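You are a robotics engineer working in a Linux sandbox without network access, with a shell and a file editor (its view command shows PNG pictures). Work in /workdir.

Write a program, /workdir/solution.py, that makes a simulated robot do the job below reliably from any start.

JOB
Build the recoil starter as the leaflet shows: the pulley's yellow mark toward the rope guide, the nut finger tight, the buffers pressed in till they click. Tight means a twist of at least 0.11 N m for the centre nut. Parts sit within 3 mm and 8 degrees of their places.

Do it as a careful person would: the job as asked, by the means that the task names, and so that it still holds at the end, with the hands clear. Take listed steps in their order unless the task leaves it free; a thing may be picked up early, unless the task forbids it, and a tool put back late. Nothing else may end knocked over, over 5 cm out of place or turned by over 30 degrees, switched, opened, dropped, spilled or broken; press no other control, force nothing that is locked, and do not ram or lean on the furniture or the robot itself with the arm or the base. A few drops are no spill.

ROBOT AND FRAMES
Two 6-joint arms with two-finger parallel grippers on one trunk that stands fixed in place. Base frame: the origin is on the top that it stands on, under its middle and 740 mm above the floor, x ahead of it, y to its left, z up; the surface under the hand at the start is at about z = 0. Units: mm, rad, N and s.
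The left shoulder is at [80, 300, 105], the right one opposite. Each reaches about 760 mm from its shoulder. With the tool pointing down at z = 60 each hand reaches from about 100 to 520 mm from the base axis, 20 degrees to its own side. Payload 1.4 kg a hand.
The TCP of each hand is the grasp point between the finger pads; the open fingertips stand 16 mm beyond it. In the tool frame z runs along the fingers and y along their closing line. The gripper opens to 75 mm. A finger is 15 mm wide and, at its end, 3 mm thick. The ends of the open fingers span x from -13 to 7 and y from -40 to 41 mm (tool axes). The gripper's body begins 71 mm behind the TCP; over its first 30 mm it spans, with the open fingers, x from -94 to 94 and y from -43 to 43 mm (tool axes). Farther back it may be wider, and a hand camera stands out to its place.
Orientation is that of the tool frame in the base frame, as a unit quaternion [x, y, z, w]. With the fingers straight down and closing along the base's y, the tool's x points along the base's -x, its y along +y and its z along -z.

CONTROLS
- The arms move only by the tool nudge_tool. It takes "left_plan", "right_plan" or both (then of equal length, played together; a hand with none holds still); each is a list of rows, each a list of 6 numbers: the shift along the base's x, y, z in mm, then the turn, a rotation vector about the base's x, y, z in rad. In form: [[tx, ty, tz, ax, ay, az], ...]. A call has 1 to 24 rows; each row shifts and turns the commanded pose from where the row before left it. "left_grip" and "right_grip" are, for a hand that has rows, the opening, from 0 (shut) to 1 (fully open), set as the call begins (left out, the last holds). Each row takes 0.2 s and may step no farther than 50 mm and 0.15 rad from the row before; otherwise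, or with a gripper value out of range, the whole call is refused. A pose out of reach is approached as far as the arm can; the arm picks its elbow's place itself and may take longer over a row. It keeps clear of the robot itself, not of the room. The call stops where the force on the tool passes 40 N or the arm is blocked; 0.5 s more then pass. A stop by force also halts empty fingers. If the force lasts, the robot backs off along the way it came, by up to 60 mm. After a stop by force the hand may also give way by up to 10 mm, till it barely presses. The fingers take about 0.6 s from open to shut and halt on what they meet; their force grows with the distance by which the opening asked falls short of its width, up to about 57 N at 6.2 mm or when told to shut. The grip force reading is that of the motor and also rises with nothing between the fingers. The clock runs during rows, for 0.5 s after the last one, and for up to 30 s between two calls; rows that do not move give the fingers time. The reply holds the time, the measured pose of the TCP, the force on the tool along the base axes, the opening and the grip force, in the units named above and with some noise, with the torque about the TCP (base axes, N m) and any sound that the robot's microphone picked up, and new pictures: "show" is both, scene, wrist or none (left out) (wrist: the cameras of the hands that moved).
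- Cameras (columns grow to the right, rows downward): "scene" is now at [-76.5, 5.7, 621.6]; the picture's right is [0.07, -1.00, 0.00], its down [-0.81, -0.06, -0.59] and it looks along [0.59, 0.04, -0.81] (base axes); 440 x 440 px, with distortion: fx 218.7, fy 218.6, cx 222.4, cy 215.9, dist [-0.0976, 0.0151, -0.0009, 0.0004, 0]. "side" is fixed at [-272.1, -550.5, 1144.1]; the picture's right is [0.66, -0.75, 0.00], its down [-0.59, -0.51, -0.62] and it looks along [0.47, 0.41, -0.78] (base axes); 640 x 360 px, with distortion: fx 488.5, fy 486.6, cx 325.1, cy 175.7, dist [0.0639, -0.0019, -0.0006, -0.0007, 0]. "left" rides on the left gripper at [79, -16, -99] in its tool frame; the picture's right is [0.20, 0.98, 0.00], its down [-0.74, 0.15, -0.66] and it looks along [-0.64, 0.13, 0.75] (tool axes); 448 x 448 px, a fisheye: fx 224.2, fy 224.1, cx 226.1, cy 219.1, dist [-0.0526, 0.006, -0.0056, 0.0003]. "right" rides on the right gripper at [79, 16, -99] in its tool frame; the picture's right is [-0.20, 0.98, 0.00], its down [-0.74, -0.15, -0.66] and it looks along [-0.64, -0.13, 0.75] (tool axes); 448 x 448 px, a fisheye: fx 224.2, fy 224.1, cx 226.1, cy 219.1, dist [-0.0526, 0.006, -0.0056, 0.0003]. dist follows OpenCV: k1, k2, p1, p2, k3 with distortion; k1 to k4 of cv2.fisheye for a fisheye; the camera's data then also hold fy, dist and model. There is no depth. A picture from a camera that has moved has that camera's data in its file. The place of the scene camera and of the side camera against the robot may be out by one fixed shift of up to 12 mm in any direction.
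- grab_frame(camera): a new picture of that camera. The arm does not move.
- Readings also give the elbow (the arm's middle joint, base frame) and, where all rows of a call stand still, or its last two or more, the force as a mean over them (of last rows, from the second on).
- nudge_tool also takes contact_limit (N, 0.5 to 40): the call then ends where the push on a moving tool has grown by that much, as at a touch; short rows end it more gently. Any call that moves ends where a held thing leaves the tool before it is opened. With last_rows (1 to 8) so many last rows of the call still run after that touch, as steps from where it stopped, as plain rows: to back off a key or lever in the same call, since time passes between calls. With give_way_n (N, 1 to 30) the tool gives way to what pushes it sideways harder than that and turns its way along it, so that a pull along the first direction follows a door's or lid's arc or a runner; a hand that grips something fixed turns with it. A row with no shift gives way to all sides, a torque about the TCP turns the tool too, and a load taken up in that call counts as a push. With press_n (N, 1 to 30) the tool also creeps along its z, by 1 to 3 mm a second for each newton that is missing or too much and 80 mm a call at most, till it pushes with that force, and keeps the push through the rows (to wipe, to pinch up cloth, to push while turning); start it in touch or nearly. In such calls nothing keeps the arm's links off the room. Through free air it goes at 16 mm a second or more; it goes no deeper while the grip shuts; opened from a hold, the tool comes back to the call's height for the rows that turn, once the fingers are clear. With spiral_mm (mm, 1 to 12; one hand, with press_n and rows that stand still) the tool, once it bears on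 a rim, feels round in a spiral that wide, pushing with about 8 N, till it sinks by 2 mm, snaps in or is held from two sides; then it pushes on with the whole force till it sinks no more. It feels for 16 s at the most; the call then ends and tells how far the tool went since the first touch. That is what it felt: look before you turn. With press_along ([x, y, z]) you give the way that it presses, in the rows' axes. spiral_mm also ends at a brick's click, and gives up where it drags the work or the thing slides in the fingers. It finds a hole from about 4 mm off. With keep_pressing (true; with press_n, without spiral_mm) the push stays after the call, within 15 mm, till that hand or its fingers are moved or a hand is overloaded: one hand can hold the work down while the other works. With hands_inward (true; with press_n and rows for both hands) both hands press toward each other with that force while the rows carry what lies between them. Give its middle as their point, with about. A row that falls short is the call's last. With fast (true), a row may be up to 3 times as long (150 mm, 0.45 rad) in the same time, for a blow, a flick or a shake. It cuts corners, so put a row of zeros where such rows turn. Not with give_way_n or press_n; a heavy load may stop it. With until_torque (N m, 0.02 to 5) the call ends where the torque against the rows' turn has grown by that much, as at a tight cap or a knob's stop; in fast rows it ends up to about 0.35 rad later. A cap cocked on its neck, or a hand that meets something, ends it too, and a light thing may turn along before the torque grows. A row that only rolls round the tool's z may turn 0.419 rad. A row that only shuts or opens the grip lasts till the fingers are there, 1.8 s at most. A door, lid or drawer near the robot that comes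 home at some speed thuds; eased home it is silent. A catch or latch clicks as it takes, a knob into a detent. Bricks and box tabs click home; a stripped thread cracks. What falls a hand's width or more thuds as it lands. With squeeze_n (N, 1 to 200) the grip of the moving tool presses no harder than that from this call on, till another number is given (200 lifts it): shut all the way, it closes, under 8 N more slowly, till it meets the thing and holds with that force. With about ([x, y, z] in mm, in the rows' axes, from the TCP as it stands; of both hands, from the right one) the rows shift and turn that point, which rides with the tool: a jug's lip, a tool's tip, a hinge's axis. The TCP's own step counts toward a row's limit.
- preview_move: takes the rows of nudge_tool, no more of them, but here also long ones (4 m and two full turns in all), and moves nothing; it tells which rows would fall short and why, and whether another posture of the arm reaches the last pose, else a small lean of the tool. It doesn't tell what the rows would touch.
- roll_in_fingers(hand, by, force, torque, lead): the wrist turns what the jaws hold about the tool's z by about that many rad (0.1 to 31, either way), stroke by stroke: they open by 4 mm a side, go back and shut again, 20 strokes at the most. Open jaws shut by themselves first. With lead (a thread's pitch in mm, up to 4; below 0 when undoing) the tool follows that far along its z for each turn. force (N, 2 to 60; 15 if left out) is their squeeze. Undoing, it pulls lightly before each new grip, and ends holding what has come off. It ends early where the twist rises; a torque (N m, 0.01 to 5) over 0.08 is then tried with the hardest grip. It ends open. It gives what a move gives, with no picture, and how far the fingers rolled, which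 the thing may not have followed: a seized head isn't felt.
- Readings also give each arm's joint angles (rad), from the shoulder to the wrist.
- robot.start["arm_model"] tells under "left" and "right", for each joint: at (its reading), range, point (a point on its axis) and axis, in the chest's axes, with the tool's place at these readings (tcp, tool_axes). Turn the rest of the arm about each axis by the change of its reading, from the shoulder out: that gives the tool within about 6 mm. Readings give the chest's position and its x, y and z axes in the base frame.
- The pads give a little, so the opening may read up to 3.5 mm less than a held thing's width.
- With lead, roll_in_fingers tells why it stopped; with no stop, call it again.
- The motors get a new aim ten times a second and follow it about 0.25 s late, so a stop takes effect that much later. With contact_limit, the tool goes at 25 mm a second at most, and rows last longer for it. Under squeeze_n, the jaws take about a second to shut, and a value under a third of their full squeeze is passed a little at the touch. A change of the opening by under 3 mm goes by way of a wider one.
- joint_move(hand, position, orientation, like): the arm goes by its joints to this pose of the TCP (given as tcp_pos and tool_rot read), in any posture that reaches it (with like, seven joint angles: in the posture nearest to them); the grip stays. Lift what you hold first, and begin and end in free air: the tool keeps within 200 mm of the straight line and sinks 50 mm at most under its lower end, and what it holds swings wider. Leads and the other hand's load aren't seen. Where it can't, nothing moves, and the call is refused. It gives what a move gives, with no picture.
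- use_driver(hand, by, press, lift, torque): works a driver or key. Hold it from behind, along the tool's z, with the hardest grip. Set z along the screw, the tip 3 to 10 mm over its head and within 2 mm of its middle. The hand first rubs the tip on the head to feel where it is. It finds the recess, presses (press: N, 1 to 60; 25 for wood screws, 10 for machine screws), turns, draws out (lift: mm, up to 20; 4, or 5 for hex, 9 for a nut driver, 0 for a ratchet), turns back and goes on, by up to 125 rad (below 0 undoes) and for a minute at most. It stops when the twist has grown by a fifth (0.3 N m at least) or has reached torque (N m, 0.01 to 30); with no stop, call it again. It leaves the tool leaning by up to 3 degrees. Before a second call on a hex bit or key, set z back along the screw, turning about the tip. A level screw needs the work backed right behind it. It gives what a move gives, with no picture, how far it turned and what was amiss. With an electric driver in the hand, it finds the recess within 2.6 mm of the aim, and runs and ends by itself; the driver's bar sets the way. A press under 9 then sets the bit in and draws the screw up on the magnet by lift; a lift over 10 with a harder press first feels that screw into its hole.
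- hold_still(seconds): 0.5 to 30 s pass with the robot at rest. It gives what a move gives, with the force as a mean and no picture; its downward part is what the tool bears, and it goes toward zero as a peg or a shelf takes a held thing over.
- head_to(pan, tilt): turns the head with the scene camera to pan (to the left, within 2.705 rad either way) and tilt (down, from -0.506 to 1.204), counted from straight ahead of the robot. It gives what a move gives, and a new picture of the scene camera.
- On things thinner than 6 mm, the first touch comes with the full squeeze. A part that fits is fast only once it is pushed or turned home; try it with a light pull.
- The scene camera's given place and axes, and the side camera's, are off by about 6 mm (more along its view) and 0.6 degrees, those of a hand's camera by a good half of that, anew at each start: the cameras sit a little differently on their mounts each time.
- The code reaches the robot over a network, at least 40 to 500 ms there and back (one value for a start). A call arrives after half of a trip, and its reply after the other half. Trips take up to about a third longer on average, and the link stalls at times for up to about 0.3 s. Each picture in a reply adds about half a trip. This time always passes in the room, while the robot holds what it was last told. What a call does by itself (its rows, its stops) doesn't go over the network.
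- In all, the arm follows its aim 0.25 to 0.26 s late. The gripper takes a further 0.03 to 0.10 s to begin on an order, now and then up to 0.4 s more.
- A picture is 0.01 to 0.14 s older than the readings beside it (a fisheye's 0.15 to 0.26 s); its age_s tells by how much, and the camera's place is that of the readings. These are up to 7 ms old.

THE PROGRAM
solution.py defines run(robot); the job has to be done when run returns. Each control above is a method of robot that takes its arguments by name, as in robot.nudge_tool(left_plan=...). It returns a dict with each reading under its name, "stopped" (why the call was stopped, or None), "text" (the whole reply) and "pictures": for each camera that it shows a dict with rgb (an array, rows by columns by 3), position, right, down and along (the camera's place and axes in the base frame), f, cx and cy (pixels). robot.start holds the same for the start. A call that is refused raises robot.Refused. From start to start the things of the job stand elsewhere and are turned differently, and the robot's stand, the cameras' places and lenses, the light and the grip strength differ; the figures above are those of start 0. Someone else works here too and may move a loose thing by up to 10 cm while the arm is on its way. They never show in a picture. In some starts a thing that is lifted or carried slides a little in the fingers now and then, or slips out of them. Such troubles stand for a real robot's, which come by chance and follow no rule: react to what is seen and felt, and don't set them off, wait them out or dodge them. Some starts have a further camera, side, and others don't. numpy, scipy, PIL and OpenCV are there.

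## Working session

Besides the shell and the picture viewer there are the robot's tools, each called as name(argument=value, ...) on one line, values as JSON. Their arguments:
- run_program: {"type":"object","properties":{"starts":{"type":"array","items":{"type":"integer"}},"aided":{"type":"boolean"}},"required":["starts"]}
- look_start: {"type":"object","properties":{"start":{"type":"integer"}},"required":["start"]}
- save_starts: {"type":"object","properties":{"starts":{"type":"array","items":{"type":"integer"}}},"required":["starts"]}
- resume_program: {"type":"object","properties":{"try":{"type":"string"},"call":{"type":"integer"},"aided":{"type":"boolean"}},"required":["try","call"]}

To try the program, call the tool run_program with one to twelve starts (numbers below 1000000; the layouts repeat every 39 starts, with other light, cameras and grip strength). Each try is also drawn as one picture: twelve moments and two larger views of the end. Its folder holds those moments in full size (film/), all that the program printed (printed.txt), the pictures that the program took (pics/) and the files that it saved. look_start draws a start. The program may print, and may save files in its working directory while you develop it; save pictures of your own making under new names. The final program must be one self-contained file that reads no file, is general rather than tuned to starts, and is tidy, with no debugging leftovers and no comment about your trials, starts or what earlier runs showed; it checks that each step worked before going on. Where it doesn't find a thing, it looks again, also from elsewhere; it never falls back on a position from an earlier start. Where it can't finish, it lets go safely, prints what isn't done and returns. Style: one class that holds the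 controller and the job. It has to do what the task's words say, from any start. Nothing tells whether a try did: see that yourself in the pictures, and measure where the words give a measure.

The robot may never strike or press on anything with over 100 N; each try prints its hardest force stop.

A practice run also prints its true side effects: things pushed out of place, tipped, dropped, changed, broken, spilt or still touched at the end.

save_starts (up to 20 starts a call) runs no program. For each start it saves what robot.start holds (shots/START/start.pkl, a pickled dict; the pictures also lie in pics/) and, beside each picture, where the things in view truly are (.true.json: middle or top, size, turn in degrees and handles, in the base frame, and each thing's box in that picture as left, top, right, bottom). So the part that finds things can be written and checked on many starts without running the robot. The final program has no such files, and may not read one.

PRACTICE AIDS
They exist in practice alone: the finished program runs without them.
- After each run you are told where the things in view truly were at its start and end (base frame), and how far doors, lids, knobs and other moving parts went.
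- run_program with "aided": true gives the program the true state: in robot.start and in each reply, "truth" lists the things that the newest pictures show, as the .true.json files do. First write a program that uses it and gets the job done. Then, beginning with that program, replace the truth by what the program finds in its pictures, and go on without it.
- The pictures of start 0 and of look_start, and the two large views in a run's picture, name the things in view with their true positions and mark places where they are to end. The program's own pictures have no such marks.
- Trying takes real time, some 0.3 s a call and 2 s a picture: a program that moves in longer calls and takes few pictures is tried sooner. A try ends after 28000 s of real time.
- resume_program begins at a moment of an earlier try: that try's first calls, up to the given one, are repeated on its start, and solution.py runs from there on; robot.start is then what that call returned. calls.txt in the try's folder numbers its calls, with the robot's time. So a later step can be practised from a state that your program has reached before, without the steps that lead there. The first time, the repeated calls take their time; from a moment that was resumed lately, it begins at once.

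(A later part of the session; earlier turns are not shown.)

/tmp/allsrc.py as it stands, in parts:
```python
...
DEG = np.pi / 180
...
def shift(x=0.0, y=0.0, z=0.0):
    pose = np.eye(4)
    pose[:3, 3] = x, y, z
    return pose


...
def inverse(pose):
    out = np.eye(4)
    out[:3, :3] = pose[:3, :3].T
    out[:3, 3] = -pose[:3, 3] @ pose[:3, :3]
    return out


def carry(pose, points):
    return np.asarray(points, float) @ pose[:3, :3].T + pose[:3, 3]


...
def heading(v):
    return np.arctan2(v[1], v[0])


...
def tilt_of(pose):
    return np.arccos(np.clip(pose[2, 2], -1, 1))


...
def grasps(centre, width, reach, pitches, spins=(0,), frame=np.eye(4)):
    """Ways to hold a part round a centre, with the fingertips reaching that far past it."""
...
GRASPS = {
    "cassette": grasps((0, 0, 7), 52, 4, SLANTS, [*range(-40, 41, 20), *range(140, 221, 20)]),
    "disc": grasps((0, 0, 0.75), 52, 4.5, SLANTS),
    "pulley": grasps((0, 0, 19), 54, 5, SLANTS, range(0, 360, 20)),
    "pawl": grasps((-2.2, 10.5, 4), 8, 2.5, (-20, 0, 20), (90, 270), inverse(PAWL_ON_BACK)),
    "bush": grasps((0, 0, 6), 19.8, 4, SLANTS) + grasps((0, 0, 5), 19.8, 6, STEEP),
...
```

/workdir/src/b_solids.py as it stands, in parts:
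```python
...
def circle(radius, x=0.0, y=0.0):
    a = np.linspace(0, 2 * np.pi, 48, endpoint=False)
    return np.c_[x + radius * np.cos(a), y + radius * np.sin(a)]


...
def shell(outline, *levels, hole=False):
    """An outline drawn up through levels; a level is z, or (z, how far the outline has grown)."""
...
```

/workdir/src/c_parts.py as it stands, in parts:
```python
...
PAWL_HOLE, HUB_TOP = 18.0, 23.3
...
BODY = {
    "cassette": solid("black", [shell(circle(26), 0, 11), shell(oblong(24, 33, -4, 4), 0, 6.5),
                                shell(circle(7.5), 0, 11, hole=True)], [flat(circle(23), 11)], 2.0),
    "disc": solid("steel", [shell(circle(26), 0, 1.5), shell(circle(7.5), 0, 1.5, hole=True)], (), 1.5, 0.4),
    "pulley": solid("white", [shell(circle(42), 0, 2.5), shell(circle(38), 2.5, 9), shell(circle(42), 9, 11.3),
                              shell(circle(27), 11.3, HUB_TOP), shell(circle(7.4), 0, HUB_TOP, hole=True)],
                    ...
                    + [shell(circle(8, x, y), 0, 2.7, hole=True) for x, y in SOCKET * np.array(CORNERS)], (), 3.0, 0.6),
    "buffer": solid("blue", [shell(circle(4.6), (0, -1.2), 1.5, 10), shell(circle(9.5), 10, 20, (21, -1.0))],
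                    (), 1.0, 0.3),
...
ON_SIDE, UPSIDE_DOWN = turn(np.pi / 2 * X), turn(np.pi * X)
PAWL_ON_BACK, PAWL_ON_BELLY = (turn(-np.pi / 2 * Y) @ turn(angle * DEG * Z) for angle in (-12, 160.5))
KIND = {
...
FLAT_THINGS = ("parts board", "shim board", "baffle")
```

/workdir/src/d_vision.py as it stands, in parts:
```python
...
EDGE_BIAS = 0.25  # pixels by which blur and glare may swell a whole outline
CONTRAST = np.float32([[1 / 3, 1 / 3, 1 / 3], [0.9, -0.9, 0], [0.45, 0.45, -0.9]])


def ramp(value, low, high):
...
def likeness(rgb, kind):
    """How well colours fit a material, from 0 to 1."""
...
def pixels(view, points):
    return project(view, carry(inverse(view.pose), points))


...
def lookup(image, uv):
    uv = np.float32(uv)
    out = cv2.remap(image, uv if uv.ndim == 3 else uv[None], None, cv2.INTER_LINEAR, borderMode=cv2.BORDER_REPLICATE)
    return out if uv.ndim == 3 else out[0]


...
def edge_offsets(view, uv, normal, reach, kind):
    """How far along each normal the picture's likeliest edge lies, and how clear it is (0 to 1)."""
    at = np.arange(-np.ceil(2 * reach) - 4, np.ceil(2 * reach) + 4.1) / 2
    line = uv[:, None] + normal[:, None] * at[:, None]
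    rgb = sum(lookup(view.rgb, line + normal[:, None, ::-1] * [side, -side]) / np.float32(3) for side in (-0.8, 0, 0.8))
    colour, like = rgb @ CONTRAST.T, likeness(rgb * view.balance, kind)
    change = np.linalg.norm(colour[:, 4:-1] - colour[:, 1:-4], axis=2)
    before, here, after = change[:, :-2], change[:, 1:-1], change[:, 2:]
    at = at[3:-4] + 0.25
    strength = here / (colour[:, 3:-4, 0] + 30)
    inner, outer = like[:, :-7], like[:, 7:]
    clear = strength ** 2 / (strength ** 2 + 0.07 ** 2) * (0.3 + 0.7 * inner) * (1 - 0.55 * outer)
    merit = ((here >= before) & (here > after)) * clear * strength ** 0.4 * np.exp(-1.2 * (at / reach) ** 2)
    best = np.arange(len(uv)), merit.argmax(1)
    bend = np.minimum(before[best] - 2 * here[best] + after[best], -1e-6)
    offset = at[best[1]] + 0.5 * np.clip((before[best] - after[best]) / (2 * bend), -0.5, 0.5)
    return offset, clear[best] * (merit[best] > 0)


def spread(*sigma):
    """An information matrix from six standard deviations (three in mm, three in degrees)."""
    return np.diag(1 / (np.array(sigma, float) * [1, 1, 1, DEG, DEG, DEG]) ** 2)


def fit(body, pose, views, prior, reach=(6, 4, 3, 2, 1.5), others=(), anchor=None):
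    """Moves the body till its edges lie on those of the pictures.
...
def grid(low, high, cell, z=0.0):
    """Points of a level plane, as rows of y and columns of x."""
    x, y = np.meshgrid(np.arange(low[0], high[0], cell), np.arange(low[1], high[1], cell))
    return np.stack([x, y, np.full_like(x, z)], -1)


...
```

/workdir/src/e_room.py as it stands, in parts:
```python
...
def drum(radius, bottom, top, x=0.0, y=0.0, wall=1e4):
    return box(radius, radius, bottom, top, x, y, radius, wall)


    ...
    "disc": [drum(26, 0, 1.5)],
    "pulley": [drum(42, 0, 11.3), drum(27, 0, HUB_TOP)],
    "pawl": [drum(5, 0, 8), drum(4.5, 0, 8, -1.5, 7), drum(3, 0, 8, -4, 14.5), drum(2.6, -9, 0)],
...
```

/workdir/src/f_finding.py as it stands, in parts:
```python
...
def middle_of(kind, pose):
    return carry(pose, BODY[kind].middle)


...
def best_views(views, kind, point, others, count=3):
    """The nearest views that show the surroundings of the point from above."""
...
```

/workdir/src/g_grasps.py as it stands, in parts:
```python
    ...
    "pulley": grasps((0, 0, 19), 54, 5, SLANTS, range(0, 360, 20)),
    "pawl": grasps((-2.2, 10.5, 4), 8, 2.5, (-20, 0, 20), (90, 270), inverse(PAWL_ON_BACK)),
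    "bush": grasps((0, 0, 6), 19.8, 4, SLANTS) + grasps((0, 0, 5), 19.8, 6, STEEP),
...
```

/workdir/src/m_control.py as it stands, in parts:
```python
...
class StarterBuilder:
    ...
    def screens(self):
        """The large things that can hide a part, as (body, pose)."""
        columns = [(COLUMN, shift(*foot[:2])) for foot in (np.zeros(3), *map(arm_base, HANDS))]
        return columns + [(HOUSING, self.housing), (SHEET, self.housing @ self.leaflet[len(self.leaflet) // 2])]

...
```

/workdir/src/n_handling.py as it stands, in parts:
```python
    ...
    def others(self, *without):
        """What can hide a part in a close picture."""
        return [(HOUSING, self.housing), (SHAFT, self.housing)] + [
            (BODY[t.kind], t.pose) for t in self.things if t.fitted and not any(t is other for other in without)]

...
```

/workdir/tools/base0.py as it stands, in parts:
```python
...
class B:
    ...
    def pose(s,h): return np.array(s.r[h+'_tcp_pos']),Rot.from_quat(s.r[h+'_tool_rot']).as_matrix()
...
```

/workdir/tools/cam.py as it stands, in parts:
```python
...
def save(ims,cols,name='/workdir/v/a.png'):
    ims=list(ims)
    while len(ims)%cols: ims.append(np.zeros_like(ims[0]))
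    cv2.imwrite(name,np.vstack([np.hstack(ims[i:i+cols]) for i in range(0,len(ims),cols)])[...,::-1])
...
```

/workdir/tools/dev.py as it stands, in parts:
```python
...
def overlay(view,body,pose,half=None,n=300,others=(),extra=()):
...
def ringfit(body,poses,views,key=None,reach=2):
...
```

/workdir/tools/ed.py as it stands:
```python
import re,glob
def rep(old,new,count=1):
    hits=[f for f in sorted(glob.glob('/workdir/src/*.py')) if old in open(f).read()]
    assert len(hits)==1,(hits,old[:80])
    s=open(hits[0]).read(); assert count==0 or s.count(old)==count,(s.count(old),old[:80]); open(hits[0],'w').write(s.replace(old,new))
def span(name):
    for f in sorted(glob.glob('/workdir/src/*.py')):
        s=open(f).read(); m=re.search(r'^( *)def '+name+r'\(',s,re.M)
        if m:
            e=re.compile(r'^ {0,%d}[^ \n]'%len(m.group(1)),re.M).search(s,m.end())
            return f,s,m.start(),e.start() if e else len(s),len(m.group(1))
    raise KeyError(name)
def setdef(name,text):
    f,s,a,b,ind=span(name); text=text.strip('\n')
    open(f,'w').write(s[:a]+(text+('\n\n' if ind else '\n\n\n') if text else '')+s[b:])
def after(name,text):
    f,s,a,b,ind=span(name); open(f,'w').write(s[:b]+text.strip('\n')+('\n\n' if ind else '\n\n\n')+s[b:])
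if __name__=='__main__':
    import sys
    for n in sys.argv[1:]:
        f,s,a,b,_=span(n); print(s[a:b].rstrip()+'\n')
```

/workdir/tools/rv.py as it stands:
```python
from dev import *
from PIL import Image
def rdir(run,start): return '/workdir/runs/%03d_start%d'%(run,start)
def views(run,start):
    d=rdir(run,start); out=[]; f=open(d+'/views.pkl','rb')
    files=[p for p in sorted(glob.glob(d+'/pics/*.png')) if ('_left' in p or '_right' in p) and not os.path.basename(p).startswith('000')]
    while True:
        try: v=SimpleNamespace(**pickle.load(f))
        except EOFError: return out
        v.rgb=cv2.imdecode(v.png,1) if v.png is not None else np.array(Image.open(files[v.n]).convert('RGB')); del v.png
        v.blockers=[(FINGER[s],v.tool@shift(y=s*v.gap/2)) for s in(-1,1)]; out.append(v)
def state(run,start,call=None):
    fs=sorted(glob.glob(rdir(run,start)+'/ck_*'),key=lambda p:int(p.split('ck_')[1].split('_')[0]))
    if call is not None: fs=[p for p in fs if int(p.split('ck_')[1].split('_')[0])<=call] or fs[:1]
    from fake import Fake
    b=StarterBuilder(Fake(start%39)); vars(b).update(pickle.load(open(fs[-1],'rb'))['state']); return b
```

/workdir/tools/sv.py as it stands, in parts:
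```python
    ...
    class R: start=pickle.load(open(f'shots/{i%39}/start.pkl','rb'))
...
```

run_program(starts=[0,1,6,31], aided=true)

```text
start 0: the program ran to its end; ended at 455 s after 218 calls; force stops 0; side effects: none; picture: runs/012_start0/film.png
truly, at the start (base frame, mm): spring cassette middle [176.0, 130.0, 6.0], turned -106.0 degrees; spring cover disc middle [292.0, 203.0, 19.0], turned -60.0 degrees; rope pulley middle [407.0, 304.0, 13.0], turned 180.0 degrees; pawl middle [208.0, 5.0, 4.0], turned -99.0 degrees; pawl middle [173.0, -7.0, 4.0], turned 96.0 degrees; friction bush middle [490.0, 20.0, 5.0], turned 124.0 degrees; pawl retainer middle [290.0, 344.0, 6.0], turned 61.0 degrees; rope guide middle [432.0, 173.0, 9.0], turned -143.0 degrees; air baffle middle [439.0, -154.0, 8.0], turned -81.0 degrees; centre nut middle [380.0, -323.0, 6.0], turned -130.0 degrees; corner buffer middle [443.0, 36.0, 11.0], turned 110.0 degrees; corner buffer middle [359.0, -116.0, 9.0], turned -29.0 degrees; corner buffer middle [508.0, 82.0, 11.0], turned 66.0 degrees; corner buffer middle [433.0, -21.0, 11.0], turned 104.0 degrees; shim board middle [292.0, 203.0, 9.0], turned -60.0 degrees; starter parts board middle [249.0, -227.0, 12.0], turned -95.0 degrees
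truly, at the end (base frame, mm): spring cassette middle [340.0, 37.0, 28.0], turned -91.0 degrees; spring cover disc middle [340.0, 40.0, 34.0], turned 104.0 degrees; rope pulley middle [340.0, 40.0, 48.0], turned -90.0 degrees; pawl middle [208.0, 5.0, 4.0], turned -99.0 degrees; pawl middle [173.0, -7.0, 4.0], turned 96.0 degrees; friction bush middle [490.0, 20.0, 5.0], turned 124.0 degrees; pawl retainer middle [290.0, 344.0, 6.0], turned 61.0 degrees; rope guide middle [432.0, 173.0, 9.0], turned -143.0 degrees; air baffle middle [439.0, -154.0, 8.0], turned -81.0 degrees; centre nut middle [380.0, -323.0, 6.0], turned -130.0 degrees; corner buffer middle [443.0, 36.0, 11.0], turned 110.0 degrees; corner buffer middle [359.0, -116.0, 9.0], turned -29.0 degrees; corner buffer middle [508.0, 82.0, 11.0], turned 66.0 degrees; corner buffer middle [433.0, -21.0, 11.0], turned 104.0 degrees; starter leaflet middle [639.0, 40.0, 133.0], turned -90.0 degrees; cylinder barrel middle [253.0, -429.0, 30.0], turned -88.0 degrees

start 1: the program ran to its end; ended at 539 s after 247 calls; force stops 0; side effects: none; picture: runs/012_start1/film.png
truly, at the start (base frame, mm): spring cassette middle [407.0, 71.0, 6.0], turned 119.0 degrees; spring cover disc middle [230.0, 34.0, 19.0], turned -83.0 degrees; rope pulley middle [546.0, 136.0, 13.0], turned -102.0 degrees; pawl middle [128.0, -213.0, 4.0], turned -83.0 degrees; pawl middle [136.0, -118.0, 4.0], turned 92.0 degrees; friction bush middle [369.0, -360.0, 7.0], turned -106.0 degrees; pawl retainer middle [336.0, 211.0, 6.0], turned -176.0 degrees; rope guide middle [254.0, 154.0, 9.0], turned 104.0 degrees; air baffle middle [437.0, -356.0, 8.0], turned 93.0 degrees; centre nut middle [459.0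, -184.0, 6.0], turned -116.0 degrees; corner buffer middle [507.0, -191.0, 11.0], turned -135.0 degrees; corner buffer middle [460.0, -87.0, 11.0], turned -54.0 degrees; corner buffer middle [221.0, -236.0, 11.0], turned -9.0 degrees; corner buffer middle [116.0, -496.0, 11.0], turned 31.0 degrees; starter parts board middle [275.0, -385.0, 12.0], turned -90.0 degrees; starter leaflet middle [639.0, -150.0, 133.0], turned -88.0 degrees
truly, at the end (base frame, mm): spring cassette middle [340.0, -163.0, 28.0], turned -90.0 degrees; spring cover disc middle [340.0, -160.0, 34.0], turned 41.0 degrees; rope pulley middle [340.0, -160.0, 48.0], turned -90.0 degrees; pawl middle [128.0, -213.0, 4.0], turned -83.0 degrees; pawl middle [103.0, -47.0, 4.0], turned 91.0 degrees; friction bush middle [369.0, -360.0, 7.0], turned -106.0 degrees; pawl retainer middle [336.0, 211.0, 6.0], turned -176.0 degrees; rope guide middle [254.0, 154.0, 9.0], turned 104.0 degrees; air baffle middle [437.0, -356.0, 8.0], turned 93.0 degrees; centre nut middle [459.0, -184.0, 6.0], turned -116.0 degrees; corner buffer middle [507.0, -191.0, 11.0], turned -135.0 degrees; corner buffer middle [460.0, -87.0, 11.0], turned -54.0 degrees; corner buffer middle [221.0, -236.0, 11.0], turned -9.0 degrees; corner buffer middle [116.0, -496.0, 11.0], turned 31.0 degrees; starter leaflet middle [639.0, -150.0, 133.0], turned -88.0 degrees; shim board middle [230.0, 34.0, 9.0], turned -83.0 degrees

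start 6: the program ran to its end; ended at 613 s after 244 calls; force stops 0; side effects: none; picture: runs/012_start6/film.png
truly, at the start (base frame, mm): spring cassette middle [397.0, 282.0, 6.0], turned 149.0 degrees; spring cover disc middle [112.0, 13.0, 19.0], turned -110.0 degrees; rope pulley middle [413.0, -79.0, 13.0], turned 4.0 degrees; pawl middle [168.0, -132.0, 4.0], turned 116.0 degrees; pawl middle [397.0, 4.0, 4.0], turned -55.0 degrees; friction bush middle [312.0, -282.0, 8.0], turned -58.0 degrees; pawl retainer middle [349.0, 47.0, 6.0], turned 98.0 degrees; rope guide middle [351.0, 182.0, 9.0], turned -137.0 degrees; air baffle middle [370.0, -291.0, 8.0], turned -85.0 degrees; centre nut middle [409.0, -184.0, 6.0], turned -156.0 degrees; corner buffer middle [170.0, -186.0, 11.0], turned 175.0 degrees; corner buffer middle [179.0, -478.0, 11.0], turned -174.0 degrees; corner buffer middle [221.0, -203.0, 18.0], turned 127.0 degrees; corner buffer middle [179.0, -70.0, 11.0], turned 137.0 degrees; starter parts board middle [225.0, -335.0, 12.0], turned -90.0 degrees; starter leaflet middle [588.0, -92.0, 133.0], turned -89.0 degrees
truly, at the end (base frame, mm): spring cassette middle [290.0, -113.0, 28.0], turned -90.0 degrees; spring cover disc middle [290.0, -110.0, 34.0], turned 117.0 degrees; rope pulley middle [290.0, -110.0, 48.0], turned -90.0 degrees; pawl middle [168.0, -132.0, 4.0], turned 116.0 degrees; pawl middle [397.0, 4.0, 4.0], turned -55.0 degrees; friction bush middle [312.0, -282.0, 8.0], turned -58.0 degrees; pawl retainer middle [349.0, 47.0, 6.0], turned 98.0 degrees; rope guide middle [351.0, 182.0, 9.0], turned -137.0 degrees; air baffle middle [370.0, -291.0, 8.0], turned -85.0 degrees; centre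 nut middle [409.0, -184.0, 6.0], turned -156.0 degrees; corner buffer middle [170.0, -186.0, 11.0], turned 175.0 degrees; corner buffer middle [179.0, -478.0, 11.0], turned -174.0 degrees; corner buffer middle [221.0, -203.0, 18.0], turned 127.0 degrees; corner buffer middle [179.0, -70.0, 11.0], turned 137.0 degrees; shim board middle [112.0, 13.0, 9.0], turned -110.0 degrees; starter parts board middle [225.0, -335.0, 12.0], turned -90.0 degrees

start 31: the program ran to its end; ended at 186 s after 73 calls; force stops 0; side effects: none; picture: runs/012_start31/film.png
truly, at the start (base frame, mm): spring cassette middle [154.0, 228.0, 6.0], turned 119.0 degrees; spring cover disc middle [126.0, 114.0, 19.0], turned -73.0 degrees; rope pulley middle [326.0, 355.0, 13.0], turned 178.0 degrees; pawl middle [424.0, 47.0, 4.0], turned 1.0 degrees; pawl middle [113.0, -105.0, 4.0], turned -46.0 degrees; friction bush middle [194.0, -89.0, 9.0], turned 0.0 degrees; pawl retainer middle [392.0, -59.0, 6.0], turned -67.0 degrees; rope guide middle [352.0, 187.0, 9.0], turned 112.0 degrees; air baffle middle [394.0, -205.0, 8.0], turned -174.0 degrees; centre nut middle [350.0, -262.0, 8.0], turned 166.0 degrees; corner buffer middle [410.0, -377.0, 11.0], turned 152.0 degrees; corner buffer middle [203.0, -313.0, 11.0], turned -52.0 degrees; corner buffer middle [449.0, -62.0, 11.0], turned 106.0 degrees; corner buffer middle [150.0, -15.0, 11.0], turned 28.0 degrees; base gasket middle [400.0, -460.0, 19.0], turned -90.0 degrees; starter parts board middle [225.0, -185.0, 12.0], turned -90.0 degrees
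truly, at the end (base frame, mm): spring cassette middle [154.0, 228.0, 6.0], turned 119.0 degrees; spring cover disc middle [126.0, 114.0, 19.0], turned -73.0 degrees; rope pulley middle [326.0, 355.0, 13.0], turned 178.0 degrees; pawl middle [424.0, 47.0, 4.0], turned 1.0 degrees; pawl middle [113.0, -105.0, 4.0], turned -46.0 degrees; friction bush middle [194.0, -89.0, 9.0], turned 0.0 degrees; pawl retainer middle [392.0, -59.0, 6.0], turned -67.0 degrees; rope guide middle [352.0, 187.0, 9.0], turned 112.0 degrees; air baffle middle [394.0, -205.0, 8.0], turned -174.0 degrees; centre nut middle [350.0, -262.0, 8.0], turned 166.0 degrees; corner buffer middle [410.0, -377.0, 11.0], turned 152.0 degrees; corner buffer middle [203.0, -313.0, 11.0], turned -52.0 degrees; corner buffer middle [449.0, -62.0, 11.0], turned 106.0 degrees; corner buffer middle [150.0, -15.0, 11.0], turned 28.0 degrees; cylinder barrel middle [205.0, -428.0, 30.0], turned -90.0 degrees; new piston middle [200.0, -520.0, 18.0], turned -90.0 degrees
Traceback (most recent call last):
  File "solution.py", line 1577, in run
    b.pick(thing, way)
    ~~~~~~^^^^^^^^^^^^
  File "solution.py", line 1431, in pick
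    self.travel(hand, shift(z=HOVER) @ thing.pose @ way.grasp, way.gaps[0])
    ~~~~~~~~~~~^^^^^^^^^^^^^^^^^^^^^^^^^^^^^^^^^^^^^^^^^^^^^^^^^^^^^^^^^^^^
  File "solution.py", line 1093, in travel
    raise NoWay("there is no clear way")
<run_path>.NoWay: there is no clear way
```

```bash
cd /workdir; for s in 0 1 6 31; do ./lg 12 $s 70 | grep -v 'lower\|plan' | cut -c1-120; done
```

```text
[c81] located cassette 0.56 [113.47 90.45 4.3 ] tilt 0.76 [([99.0, 93.0, 6.0], -103.0, 0)]
[c83] hover 0.51 176 [ 0.04 -0.22 -0.06 -0.03 0.05 0.26]
[c87] gripped 50.50 33.50 [-0.32 0.28 0.03 0.03 0.11 0.04]
[c90] in hand 0.34 156 [-1.02 -0.23 -0.2 -0.34 -0.37 0.34] gap 50.50
[c102] insert cassette (0, 0, 0) 0.75
[c107] placed cassette 0.37 [ 0.14 0.73 -0.99 -0.48 -0.48 2.76] [([340.0, 37.0, 28.0], -91.0, 0)]
[c107] CK cpu 41
[c112] located disc 0.71 [306.96 200.3 18.15] tilt 0.35 [([292.0, 203.0, 19.0], -60.0, 0)]
[c114] hover 0.67 140 [ 0.51 0.35 0.07 -0.03 -0.07 -0.04]
[c120] gripped 49.60 34.30 [-0.19 -0.11 -1.12 0.1 0.16 -0.02]
[c125] in hand 0.57 123 [ 1.23 0.1 -0.01 -0.26 -1.16 -0.11] gap 49.60
[c134] insert disc (0, 0, 0) -0.02
[c139] placed disc 0.59 [ 0.33 0.74 -5.9 -0.21 0.14 -0.01] [([340.0, 40.0, 34.0], 104.0, 0)]
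[c139] CK cpu 43
[c143] located pulley 0.59 [422.92 300. 11.67] tilt 0.24 [([407.0, 304.0, 13.0], 180.0, 0)]
[c145] hover 0.58 294 [-0.28 -1.65 0.05 0.26 -0.12 -0.18]
[c150] gripped 52.50 33.40 [-0.53 0.43 -0.12 0.08 -0.35 0.05]
[c154] in hand 0.51 243 [-0.42 0.29 -1.45 -0.4 0.16 -0.32] gap 52.50
[c165] insert pulley (0, 0, 0) -1.22
[c170] placed pulley 0.64 [-0.25 -0.02 -0.8 -0.12 -0.12 0.18] [([340.0, 40.0, 48.0], -90.0, 0)]
[c170] CK cpu 47
[c70] left [-0.09 -0.03 -0.09 -0.2 -0.74 -0.64 -0.79 -0.19 -0.29 0.7 0.5 -0.95 0.12 0.55 -0.43 -1.01 0.53 -0.07 -1.22 1.
[c70] leaflet 0.73 [-7.71 7.11 -0.04 0.39 -0.31 1.53]
[c70] CK cpu 31
[c74] located cassette 0.60 [413.3 63.43 4.1 ] tilt 0.34 [([407.0, 71.0, 6.0], 119.0, 0)]
[c79] hover 0.49 188 [-0.48 1.54 -0.26 -0.05 -0.02 0.14]
[c85] gripped 50.20 33.20 [ 0.12 -0.06 -0.41 0.05 -0.21 0.01]
[c90] in hand 0.43 167 [-0.56 -0.17 -0.28 -0.05 -0.97 -0.36] gap 50.20
[c102] insert cassette (0, 0, 0) 0.96
[c107] placed cassette 0.35 [-0.11 -0.04 -2. 0.03 -0.22 0.38] [([340.0, -163.0, 28.0], -91.0, 0)]
[c107] CK cpu 36
[c113] located disc 0.65 [235.96 28.84 17.52] tilt 0.33 [([230.0, 34.0, 19.0], -83.0, 0)]
[c118] hover 0.65 140 [ 0.6 0.67 -0.16 -0.03 -0.06 -0.18]
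[c123] gripped 50.50 33.50 [ 0.51 0.62 -1.62 0.08 0.09 -0.04]
[c128] in hand 0.66 124 [-0.33 -0.08 -0.71 -0.34 0.11 0.01] gap 50.50
[c136] insert disc (0, 0, 0) -3.38
[c141] placed disc 0.77 [ 0.03 0.46 -5.37 -0.49 -0.22 0.6 ] [([340.0, -160.0, 34.0], 41.0, 0)]
[c141] CK cpu 37
[c147] located pulley 0.55 [552.96 127.89 11.64] tilt 0.05 [([546.0, 136.0, 13.0], -102.0, 0)]
[c149] hover 0.62 258 [-0.08 1.46 -0.05 0.21 0.17 -0.31]
[c157] gripped 52.20 33.30 [-0.65 -0.5 -0.29 -0.17 0. 0.03]
[c161] in hand 0.65 222 [-1. -0.02 -0.7 0.5 0.41 -0.08] gap 52.20
[c169] insert pulley (0, 0, 0) 30.48
[c173] insert pulley (np.float64(1.5), np.float64(0.0), 0) 32.14
[c179] insert pulley (np.float64(0.7500000000000002), np.float64(1.299038105676658), 0) 32.19
[c185] insert pulley (np.float64(-0.7499999999999997), np.float64(1.299038105676658), 0) 30.83
[c194] insert pulley (np.float64(-1.5), np.float64(1.8369701987210297e-16), 0) -0.66
[c199] placed pulley 0.61 [-0.79 -0.28 -0.67 0.24 0.4 -0.74] [([340.0, -160.0, 48.0], -90.0, 0)]
[c199] CK cpu 42
[c71] left [ 1.29 -0.56 0.01 -0.63 0.83 -1.6 -0.12 0.05 -0.28 0.09 -0.83 -1.49 0.33 -0.74 0.78 0.54 -0.03 0.15 -0.07 1.7
[c71] leaflet 0.78 [-16.57 5.46 -0.33 0.87 -0.21 1.29]
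[c71] CK cpu 34
[c75] located cassette 0.59 [396.16 279.46 4.62] tilt 1.03 [([397.0, 282.0, 6.0], 149.0, 0)]
[c77] hover 0.62 176 [-0.26 0.46 -0.11 -0.07 0.07 -0.36]
[c80] gripped 50.60 31.40 [ 0.19 -0.02 0.52 0.08 0.08 0.25]
[c92] located cassette 0.61 [232.95 108.91 4.63] tilt 0.53 [([235.0, 111.0, 6.0], 151.0, 0)]
[c97] hover 0.52 180 [-1. 0.78 -0.28 -0.03 -0.2 -1.15]
[c104] gripped 50.50 31.50 [ 0.67 -0.78 -1.15 0.25 0.07 0.23]
[c109] in hand 0.37 163 [-0.46 -0.13 0.11 -0.77 0.28 -0.75] gap 50.50
[c120] insert cassette (0, 0, 0) 1.12
[c125] placed cassette 0.38 [-0.43 0.14 -2.25 -0.4 -0.48 0.6 ] [([290.0, -113.0, 28.0], -90.0, 0)]
[c125] CK cpu 40
[c128] located disc 0.66 [108.78 12.28 17.85] tilt 0.61 [([112.0, 13.0, 19.0], -110.0, 0)]
[c130] hover 0.69 140 [ 0.21 -0.35 0.04 0.05 -0.03 0.23]
[c133] gripped 50.70 31.50 [ 0.21 0.14 0.7 -0.02 0.33 0.08]
[c137] in hand 0.63 124 [-0.96 -0.21 -0.86 -0.47 -1.09 0.15] gap 50.70
[c148] insert disc (0, 0, 0) -0.80
[c153] placed disc 0.81 [-0.93 0.29 -6.14 -0.33 0.12 0.02] [([290.0, -110.0, 34.0], 117.0, 0)]
[c153] CK cpu 42
[c157] located pulley 0.58 [410.33 -80.78 11.11] tilt 0.27 [([413.0, -79.0, 13.0], 4.0, 0)]
[c159] hover 0.58 296 [-0.27 -0.65 -0.16 0.05 0.13 -0. ]
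[c166] gripped 52.30 32.10 [-0.42 0.49 -0.73 -0.28 0.05 -0.26]
[c169] in hand 0.66 250 [-0.12 0.02 -0.34 -0.17 0.19 -0.43] gap 52.30
[c178] insert pulley (0, 0, 0) -0.96
[c183] placed pulley 0.67 [-0.79 -0.28 -0.23 0.15 -0.07 -0.04] [([290.0, -110.0, 48.0], -90.0, 0)]
[c183] CK cpu 47
[c71] right [ 0.5 -0.19 -0.52 -0.77 0.06 1.45 0.31 -0.18 -0.2 0.31 -1.5 0.39 -0.08 0.13 -0.01 0.39 -0.35 -0.07 0.18 0.56
[c71] leaflet 0.67 [-66.34 -5.49 0.46 -0.56 0.28 -0.48]
[c71] CK cpu 34
[c71] located cassette 0.50 [144.57 230.27 5.68] tilt 0.53 [([154.0, 228.0, 6.0], 119.0, 0)]
```

```bash
cd /workdir; cat > /tmp/t.py <<'EOF'
from rv import *
V=[v for v in views(12,0) if v.call>170][:4]; b=state(12,0); ims=[]
for v in V:
    f=fit(BODY['pulley'],b.housing@shift(z=35),[v],spread(1,1,.3,.1,.1,2),others=b.others()[:2])
    p=carry(f.pose,grid((-40,-40),(40,40),0.2,HUB_TOP))[::-1]; im=np.uint8((lookup(v.rgb,pixels(v,p)).astype(float)-60).clip(0)*1.35).copy()
    for x in range(-30,31,10):
        for y in range(-30,31,10): cv2.circle(im,(200+5*x,199-5*y),1,(0,0,255),-1)
    ims.append(im)
ims+=[overlay(v,BODY['pulley'],b.housing@shift(z=35),n=400) for v in V]
save(ims,4)
EOF
./py /tmp/t.py
```

```text
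(no output)
```

View /workdir/v/a.png

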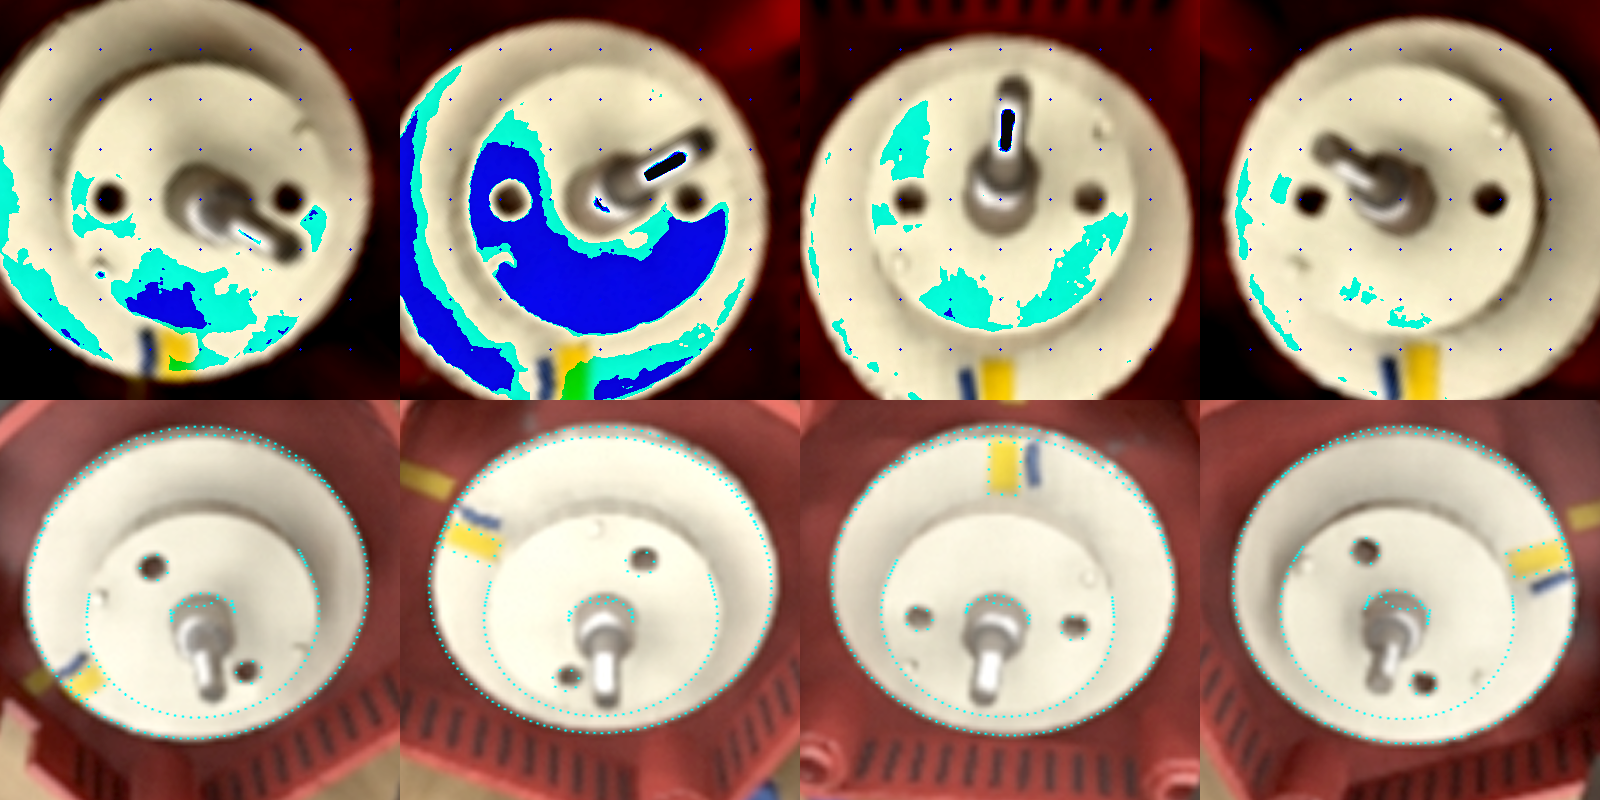

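```bash
cd /workdir; cat > tools/close.py <<'EOF'
from rv import *
def pairs(run=12,starts=((0,170),(1,199),(6,183))):
    for s,c in starts:
        V=[v for v in views(run,s) if v.call>c]; b=state(run,s)
        for t in b.things:
            if t.pose is None or t.fitted or t.kind in FLAT_THINGS: continue
            m=middle_of(t.kind,t.pose); W=[v for v in best_views(V,t.kind,m,b.screens(),3) if np.linalg.norm(v.pose[:3,3]-m)<215]
            if len(W)>=2: yield s,t,W,b
EOF
cat > /tmp/t.py <<'EOF'
from close import *
ims={}
for s,t,W,b in pairs():
    f=fit(BODY[t.kind],t.pose,W,spread(3,3,3,.5,.5,10),(6,4,3,2,1.5,1.5),b.screens())
    print(s,t.kind,'%.2f'%f.score,'z %.1f'%carry(f.pose,BODY[t.kind].corners)[:,2].min(),'tilt %.0f'%(tilt_of(f.pose)/DEG),end=' | ')
    if f.score>0.25: ims.setdefault(t.kind,[]).extend(overlay(v,BODY[t.kind],f.pose,half=22,n=200) for v in W[:2])
ims['buffer']=ims['buffer'][2:]
save([x for k in ('pawl','buffer','guide','nut') for x in (ims[k]+ims['bush']+ims['retainer'])[:8]]+ims['bush'][2:4]+ims['retainer'][:6],8)
EOF
./py /tmp/t.py
```

```text
0 pawl 0.70 z -0.9 tilt 90 | 0 pawl 0.69 z -0.9 tilt 92 | 0 bush 0.33 z -3.1 tilt 0 | 0 retainer 0.64 z 0.0 tilt 0 | 0 nut 0.49 z -0.3 tilt 0 | 0 guide 0.38 z 0.1 tilt 0 | 0 buffer 0.65 z -3.6 tilt 0 | 0 buffer 0.60 z -2.7 tilt 0 | 0 buffer 0.83 z 0.6 tilt 0 | 1 pawl 0.67 z -0.5 tilt 90 | 1 pawl 0.01 z -1.5 tilt 97 | 1 retainer 0.69 z -1.9 tilt 0 | 1 nut 0.44 z 0.4 tilt 0 | 1 guide 0.45 z -2.1 tilt 0 | 1 buffer 0.74 z -0.5 tilt 4 | 1 buffer 0.81 z 0.5 tilt 0 | 1 buffer 0.76 z -1.4 tilt 0 | 1 buffer 0.82 z -1.4 tilt 0 | 6 pawl 0.70 z -0.6 tilt 91 | 6 pawl 0.68 z 0.9 tilt 89 | 6 bush 0.46 z 2.9 tilt 0 | 6 retainer 0.69 z -0.6 tilt 0 | 6 nut 0.56 z -0.7 tilt 0 | 6 guide 0.63 z 0.3 tilt 1 | 6 buffer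 0.75 z -0.5 tilt 0 | 6 buffer 0.85 z -0.7 tilt 0 | 6 buffer 0.78 z 7.1 tilt 1 | 6 buffer 0.70 z 0.8 tilt 180 | 
```

View /workdir/v/a.png

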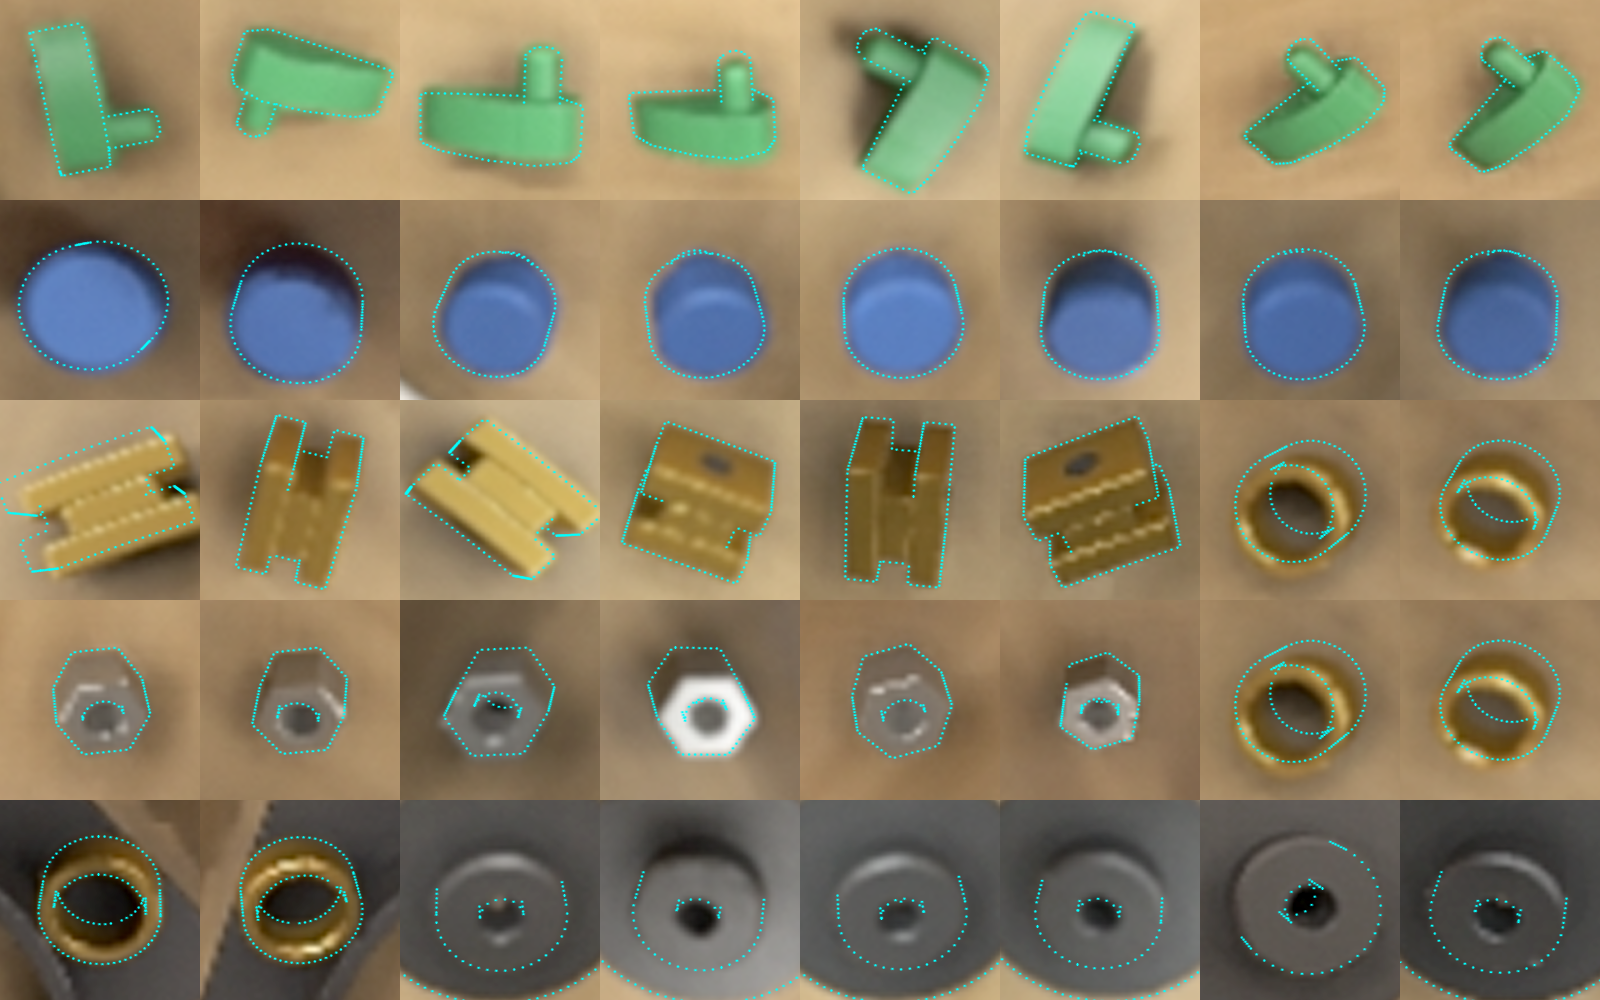

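```bash
cd /workdir; ./py - <<'EOF'
from ed import *
rep('''CONTRAST = np.float32([[1 / 3, 1 / 3, 1 / 3], [0.9, -0.9, 0], [0.45, 0.45, -0.9]])
''','''CONTRAST = np.float32([[1 / 3, 1 / 3, 1 / 3], [0.9, -0.9, 0], [0.45, 0.45, -0.9]])
TINT_CONTRAST = np.float32([[0.07, 0.07, 0.07], [0.81, -1, 0], [0.4, 0.575, -1.5]])  # nearly blind to shadows on wood
''')
rep('''    colour, like = rgb @ CONTRAST.T, likeness(rgb * view.balance, kind)
''','''    rgb *= view.balance
    colour, like = rgb @ (TINT_CONTRAST if kind in ("brass", "blue", "green") else CONTRAST).T, likeness(rgb, kind)
''')
rep("strength = here / (colour[:, 3:-4, 0] + 30)","strength = here / (rgb[:, 3:-4].mean(2) + 30)")
EOF
cat > /tmp/t.py <<'EOF'
from close import *
ims={}; R={}
for s,t,W,b in pairs():
    f=fit(BODY[t.kind],t.pose,W,spread(3,3,3,.5,.5,10),(9,7,6,4,3,2,1.5,1.5),b.screens())
    f=fit(BODY[t.kind],f.pose,W,spread(3,3,3,.5,.5,10),(4,3,2,1.5,1.5),b.screens())
    if f.score>0.25:
        R.setdefault(t.kind,[]).append((f.score,carry(f.pose,BODY[t.kind].corners)[:,2].min(),f.pose,W)); ims.setdefault(t.kind,[]).extend(overlay(v,BODY[t.kind],f.pose,half=22,n=200) for v in W[:2])
for k,r in R.items():
    print(k,np.array([x[0] for x in r]),np.array([x[1] for x in r]).round(1))
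    if k in('bush','buffer','retainer','nut'): ringfit(BODY[k],[x[2] for x in r for v in x[3]],[v for x in r for v in x[3]])
save(ims['buffer'][2:6]+ims['buffer'][-4:]+ims['guide'][:4]+ims['bush'][:4],8)
EOF
./py /tmp/t.py
```

```text
pawl [0.65 0.58 0.63 0.63 0.54] [-1.2  0.6 -0.4 -0.9  0.7]
bush [0.5  0.39] [-2.   2.8]
   (7.0, '0.0', '') 112 out,z [0.   0.38] clear 0.83 med 0.49
   (7.0, '9.0', '') 123 out,z [ 0.44 -0.02] clear 0.63 med 0.78
   (8.0, 'side', '') 62 out,z [0.36 0.  ] clear 0.49 med 1.28
   (10.0, '0.0', '') 176 out,z [-0.28 -0.4 ] clear 0.86 med 0.56
   (10.0, '9.0', '') 196 out,z [ 0.2 -0.5] clear 0.49 med 0.66
   (10.0, 'side', '') 108 out,z [0.29 0.  ] clear 0.56 med 0.61
retainer [0.65 0.7  0.68] [ 0.1 -1.9 -0.7]
   (3.0, '11.0', '') 57 out,z [0.09 0.26] clear 0.43 med 0.39
   (4.0, 'side', '') 48 out,z [ 0.51 -0.  ] clear 0.40 med 0.56
   (10.0, '11.0', '') 191 out,z [-0.09  0.13] clear 0.25 med 0.62
   (10.0, 'side', '') 96 out,z [-0.04 -0.  ] clear 0.33 med 0.76
   (24.0, '0.0', '') 322 out,z [-0.13  0.35] clear 0.97 med 0.32
   (24.0, '2.0', '') 478 out,z [ 0.07 -0.26] clear 0.94 med 0.25
   (24.0, 'side', '') 16 out,z [-0.06  0.  ] clear 0.97 med 0.46
nut [0.47 0.45 0.57] [-0.2  0.4 -0.7]
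   (3.0, '0.0', '') 12 out,z [-0.32 -0.07] clear 0.49 med 0.85
   (3.0, '12.0', '') 69 out,z [ 0.56 -0.5 ] clear 0.44 med 0.35
   (4.0, 'side', '') 53 out,z [0.77 0.  ] clear 0.41 med 0.66
   (7.0, '0.0', '') 122 out,z [-0.24 -0.28] clear 0.54 med 0.24
   (7.0, '12.0', '') 126 out,z [ 0.02 -0.1 ] clear 0.79 med 0.22
   (8.0, '0.0', '') 42 out,z [-0.19  0.27] clear 0.49 med 0.26
   (8.0, '12.0', '') 42 out,z [-0.13 -0.11] clear 0.78 med 0.32
   (8.0, 'side', '') 168 out,z [-0.2 -0. ] clear 0.67 med 0.38
guide [0.39 0.47 0.63] [-0.  -2.5  0.2]
buffer [0.67 0.53 0.66 0.54 0.63 0.59 0.74 0.39 0.46 0.63 0.49] [-4.4 -2.6  0.9 -0.4  0.7 -2.1 -1.5 -2.  -2.4  6.7  0. ]
   (5.0, '1.5', '') 96 out,z [-0.04  0.72] clear 0.90 med 0.39
   (5.0, 'side', '') 48 out,z [ 0.07 -0.  ] clear 0.40 med 0.72
   (9.0, '10.0', '') 791 out,z [-0.71  0.07] clear 0.74 med 0.54
   (9.0, '20.0', '') 898 out,z [-0.42  0.15] clear 0.95 med 0.47
   (10.0, '10.0', '') 28 out,z [-0.78  0.32] clear 0.67 med 0.88
   (10.0, '20.0', '') 60 out,z [-0.37 -0.07] clear 0.96 med 0.43
   (10.0, 'side', '') 590 out,z [-0.39 -0.  ] clear 0.92 med 0.57
```

View /workdir/v/a.png

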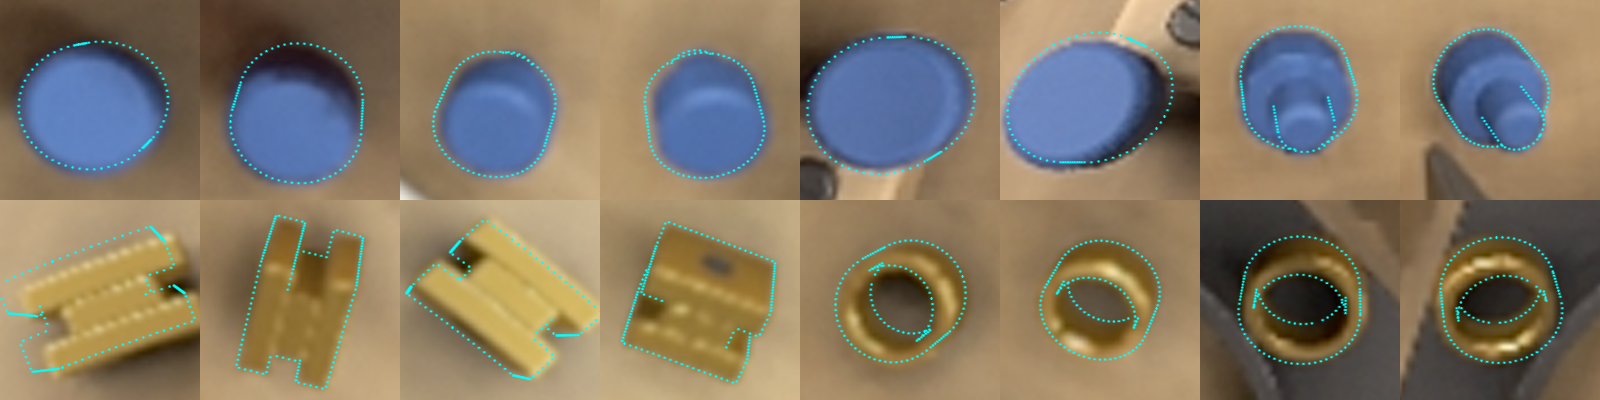

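```bash
cd /workdir; ./py - <<'EOF'
from ed import *
rep('shell(circle(9.5), 10, 20, (21, -1.0))','shell(circle(9.2), (10, -1.0), 11, 20, (21, -1.0))')
rep('"pulley": [drum(42, 0, 11.3), drum(27, 0, HUB_TOP)],','"pulley": [drum(42, 0, 11.3), drum(27, 0, HUB_TOP), drum(1.8, 0, 26, 20, 14), drum(1.8, 0, 26, -20, -14)],')
rep('"pawl": grasps((-2.2, 10.5, 4), 8, 2.5, (-20, 0, 20), (90, 270), inverse(PAWL_ON_BACK)),','"pawl": grasps((-2.3, 11, 4), 8, 2.5, (0,), [90], inverse(PAWL_ON_BACK))\n    + grasps((-0.8, 10.5, 4), 8, 2.5, (-15, -30), [90], inverse(PAWL_ON_BACK)),')
rep('''for angle in (-12, 160.5))''','''for angle in (-8.4, 160.5))''')
EOF
cat > /tmp/t.py <<'EOF'
from close import *
for s,t,W,b in pairs():
    if t.kind=='pawl':
        f=fit(BODY[t.kind],t.pose,W,spread(3,3,3,10,10,10),(6,4,3,2,1.5,1.5),b.screens()); print(s,round(f.score,2),'up in part',f.pose[2,:3],heading(f.pose[2,:3])/DEG)
for g in GRASPS['pawl']: print(g.pose[:3].T.ravel(), carry(g.pose,[[5.5,0,16],[-4.8,0,16]]).ravel())
EOF
./py /tmp/t.py
```

```text
0 0.72 up in part [0.98 0.17 0.02] 10.058318152961567
0 0.65 up in part [ 0.99  0.1  -0.09] 6.048264759752122
1 0.67 up in part [0.99 0.15 0.05] 8.91952866984291
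1 0.0 up in part [ 0.98  0.17 -0.12] 10.093285226647135
6 0.65 up in part [ 0.99  0.14 -0.07] 7.922314459445103
6 0.62 up in part [1.   0.07 0.04] 3.7432325129244175
[ 0.15 -0.99  0.   -0.    0.    1.   -0.99 -0.15 -0.   10.95 13.66  4.  ] [-4.07  5.89  4.   -5.58 16.08  4.  ]
[ 0.4  -0.92  0.   -0.    0.    1.   -0.92 -0.4  -0.   11.31 16.5   4.  ] [-1.19  5.1   4.   -5.28 14.55  4.  ]
[ 0.62 -0.78  0.   -0.    0.    1.   -0.78 -0.62 -0.    9.35 19.43  4.  ] [ 0.22  5.19  4.   -6.18 13.26  4.  ]
```

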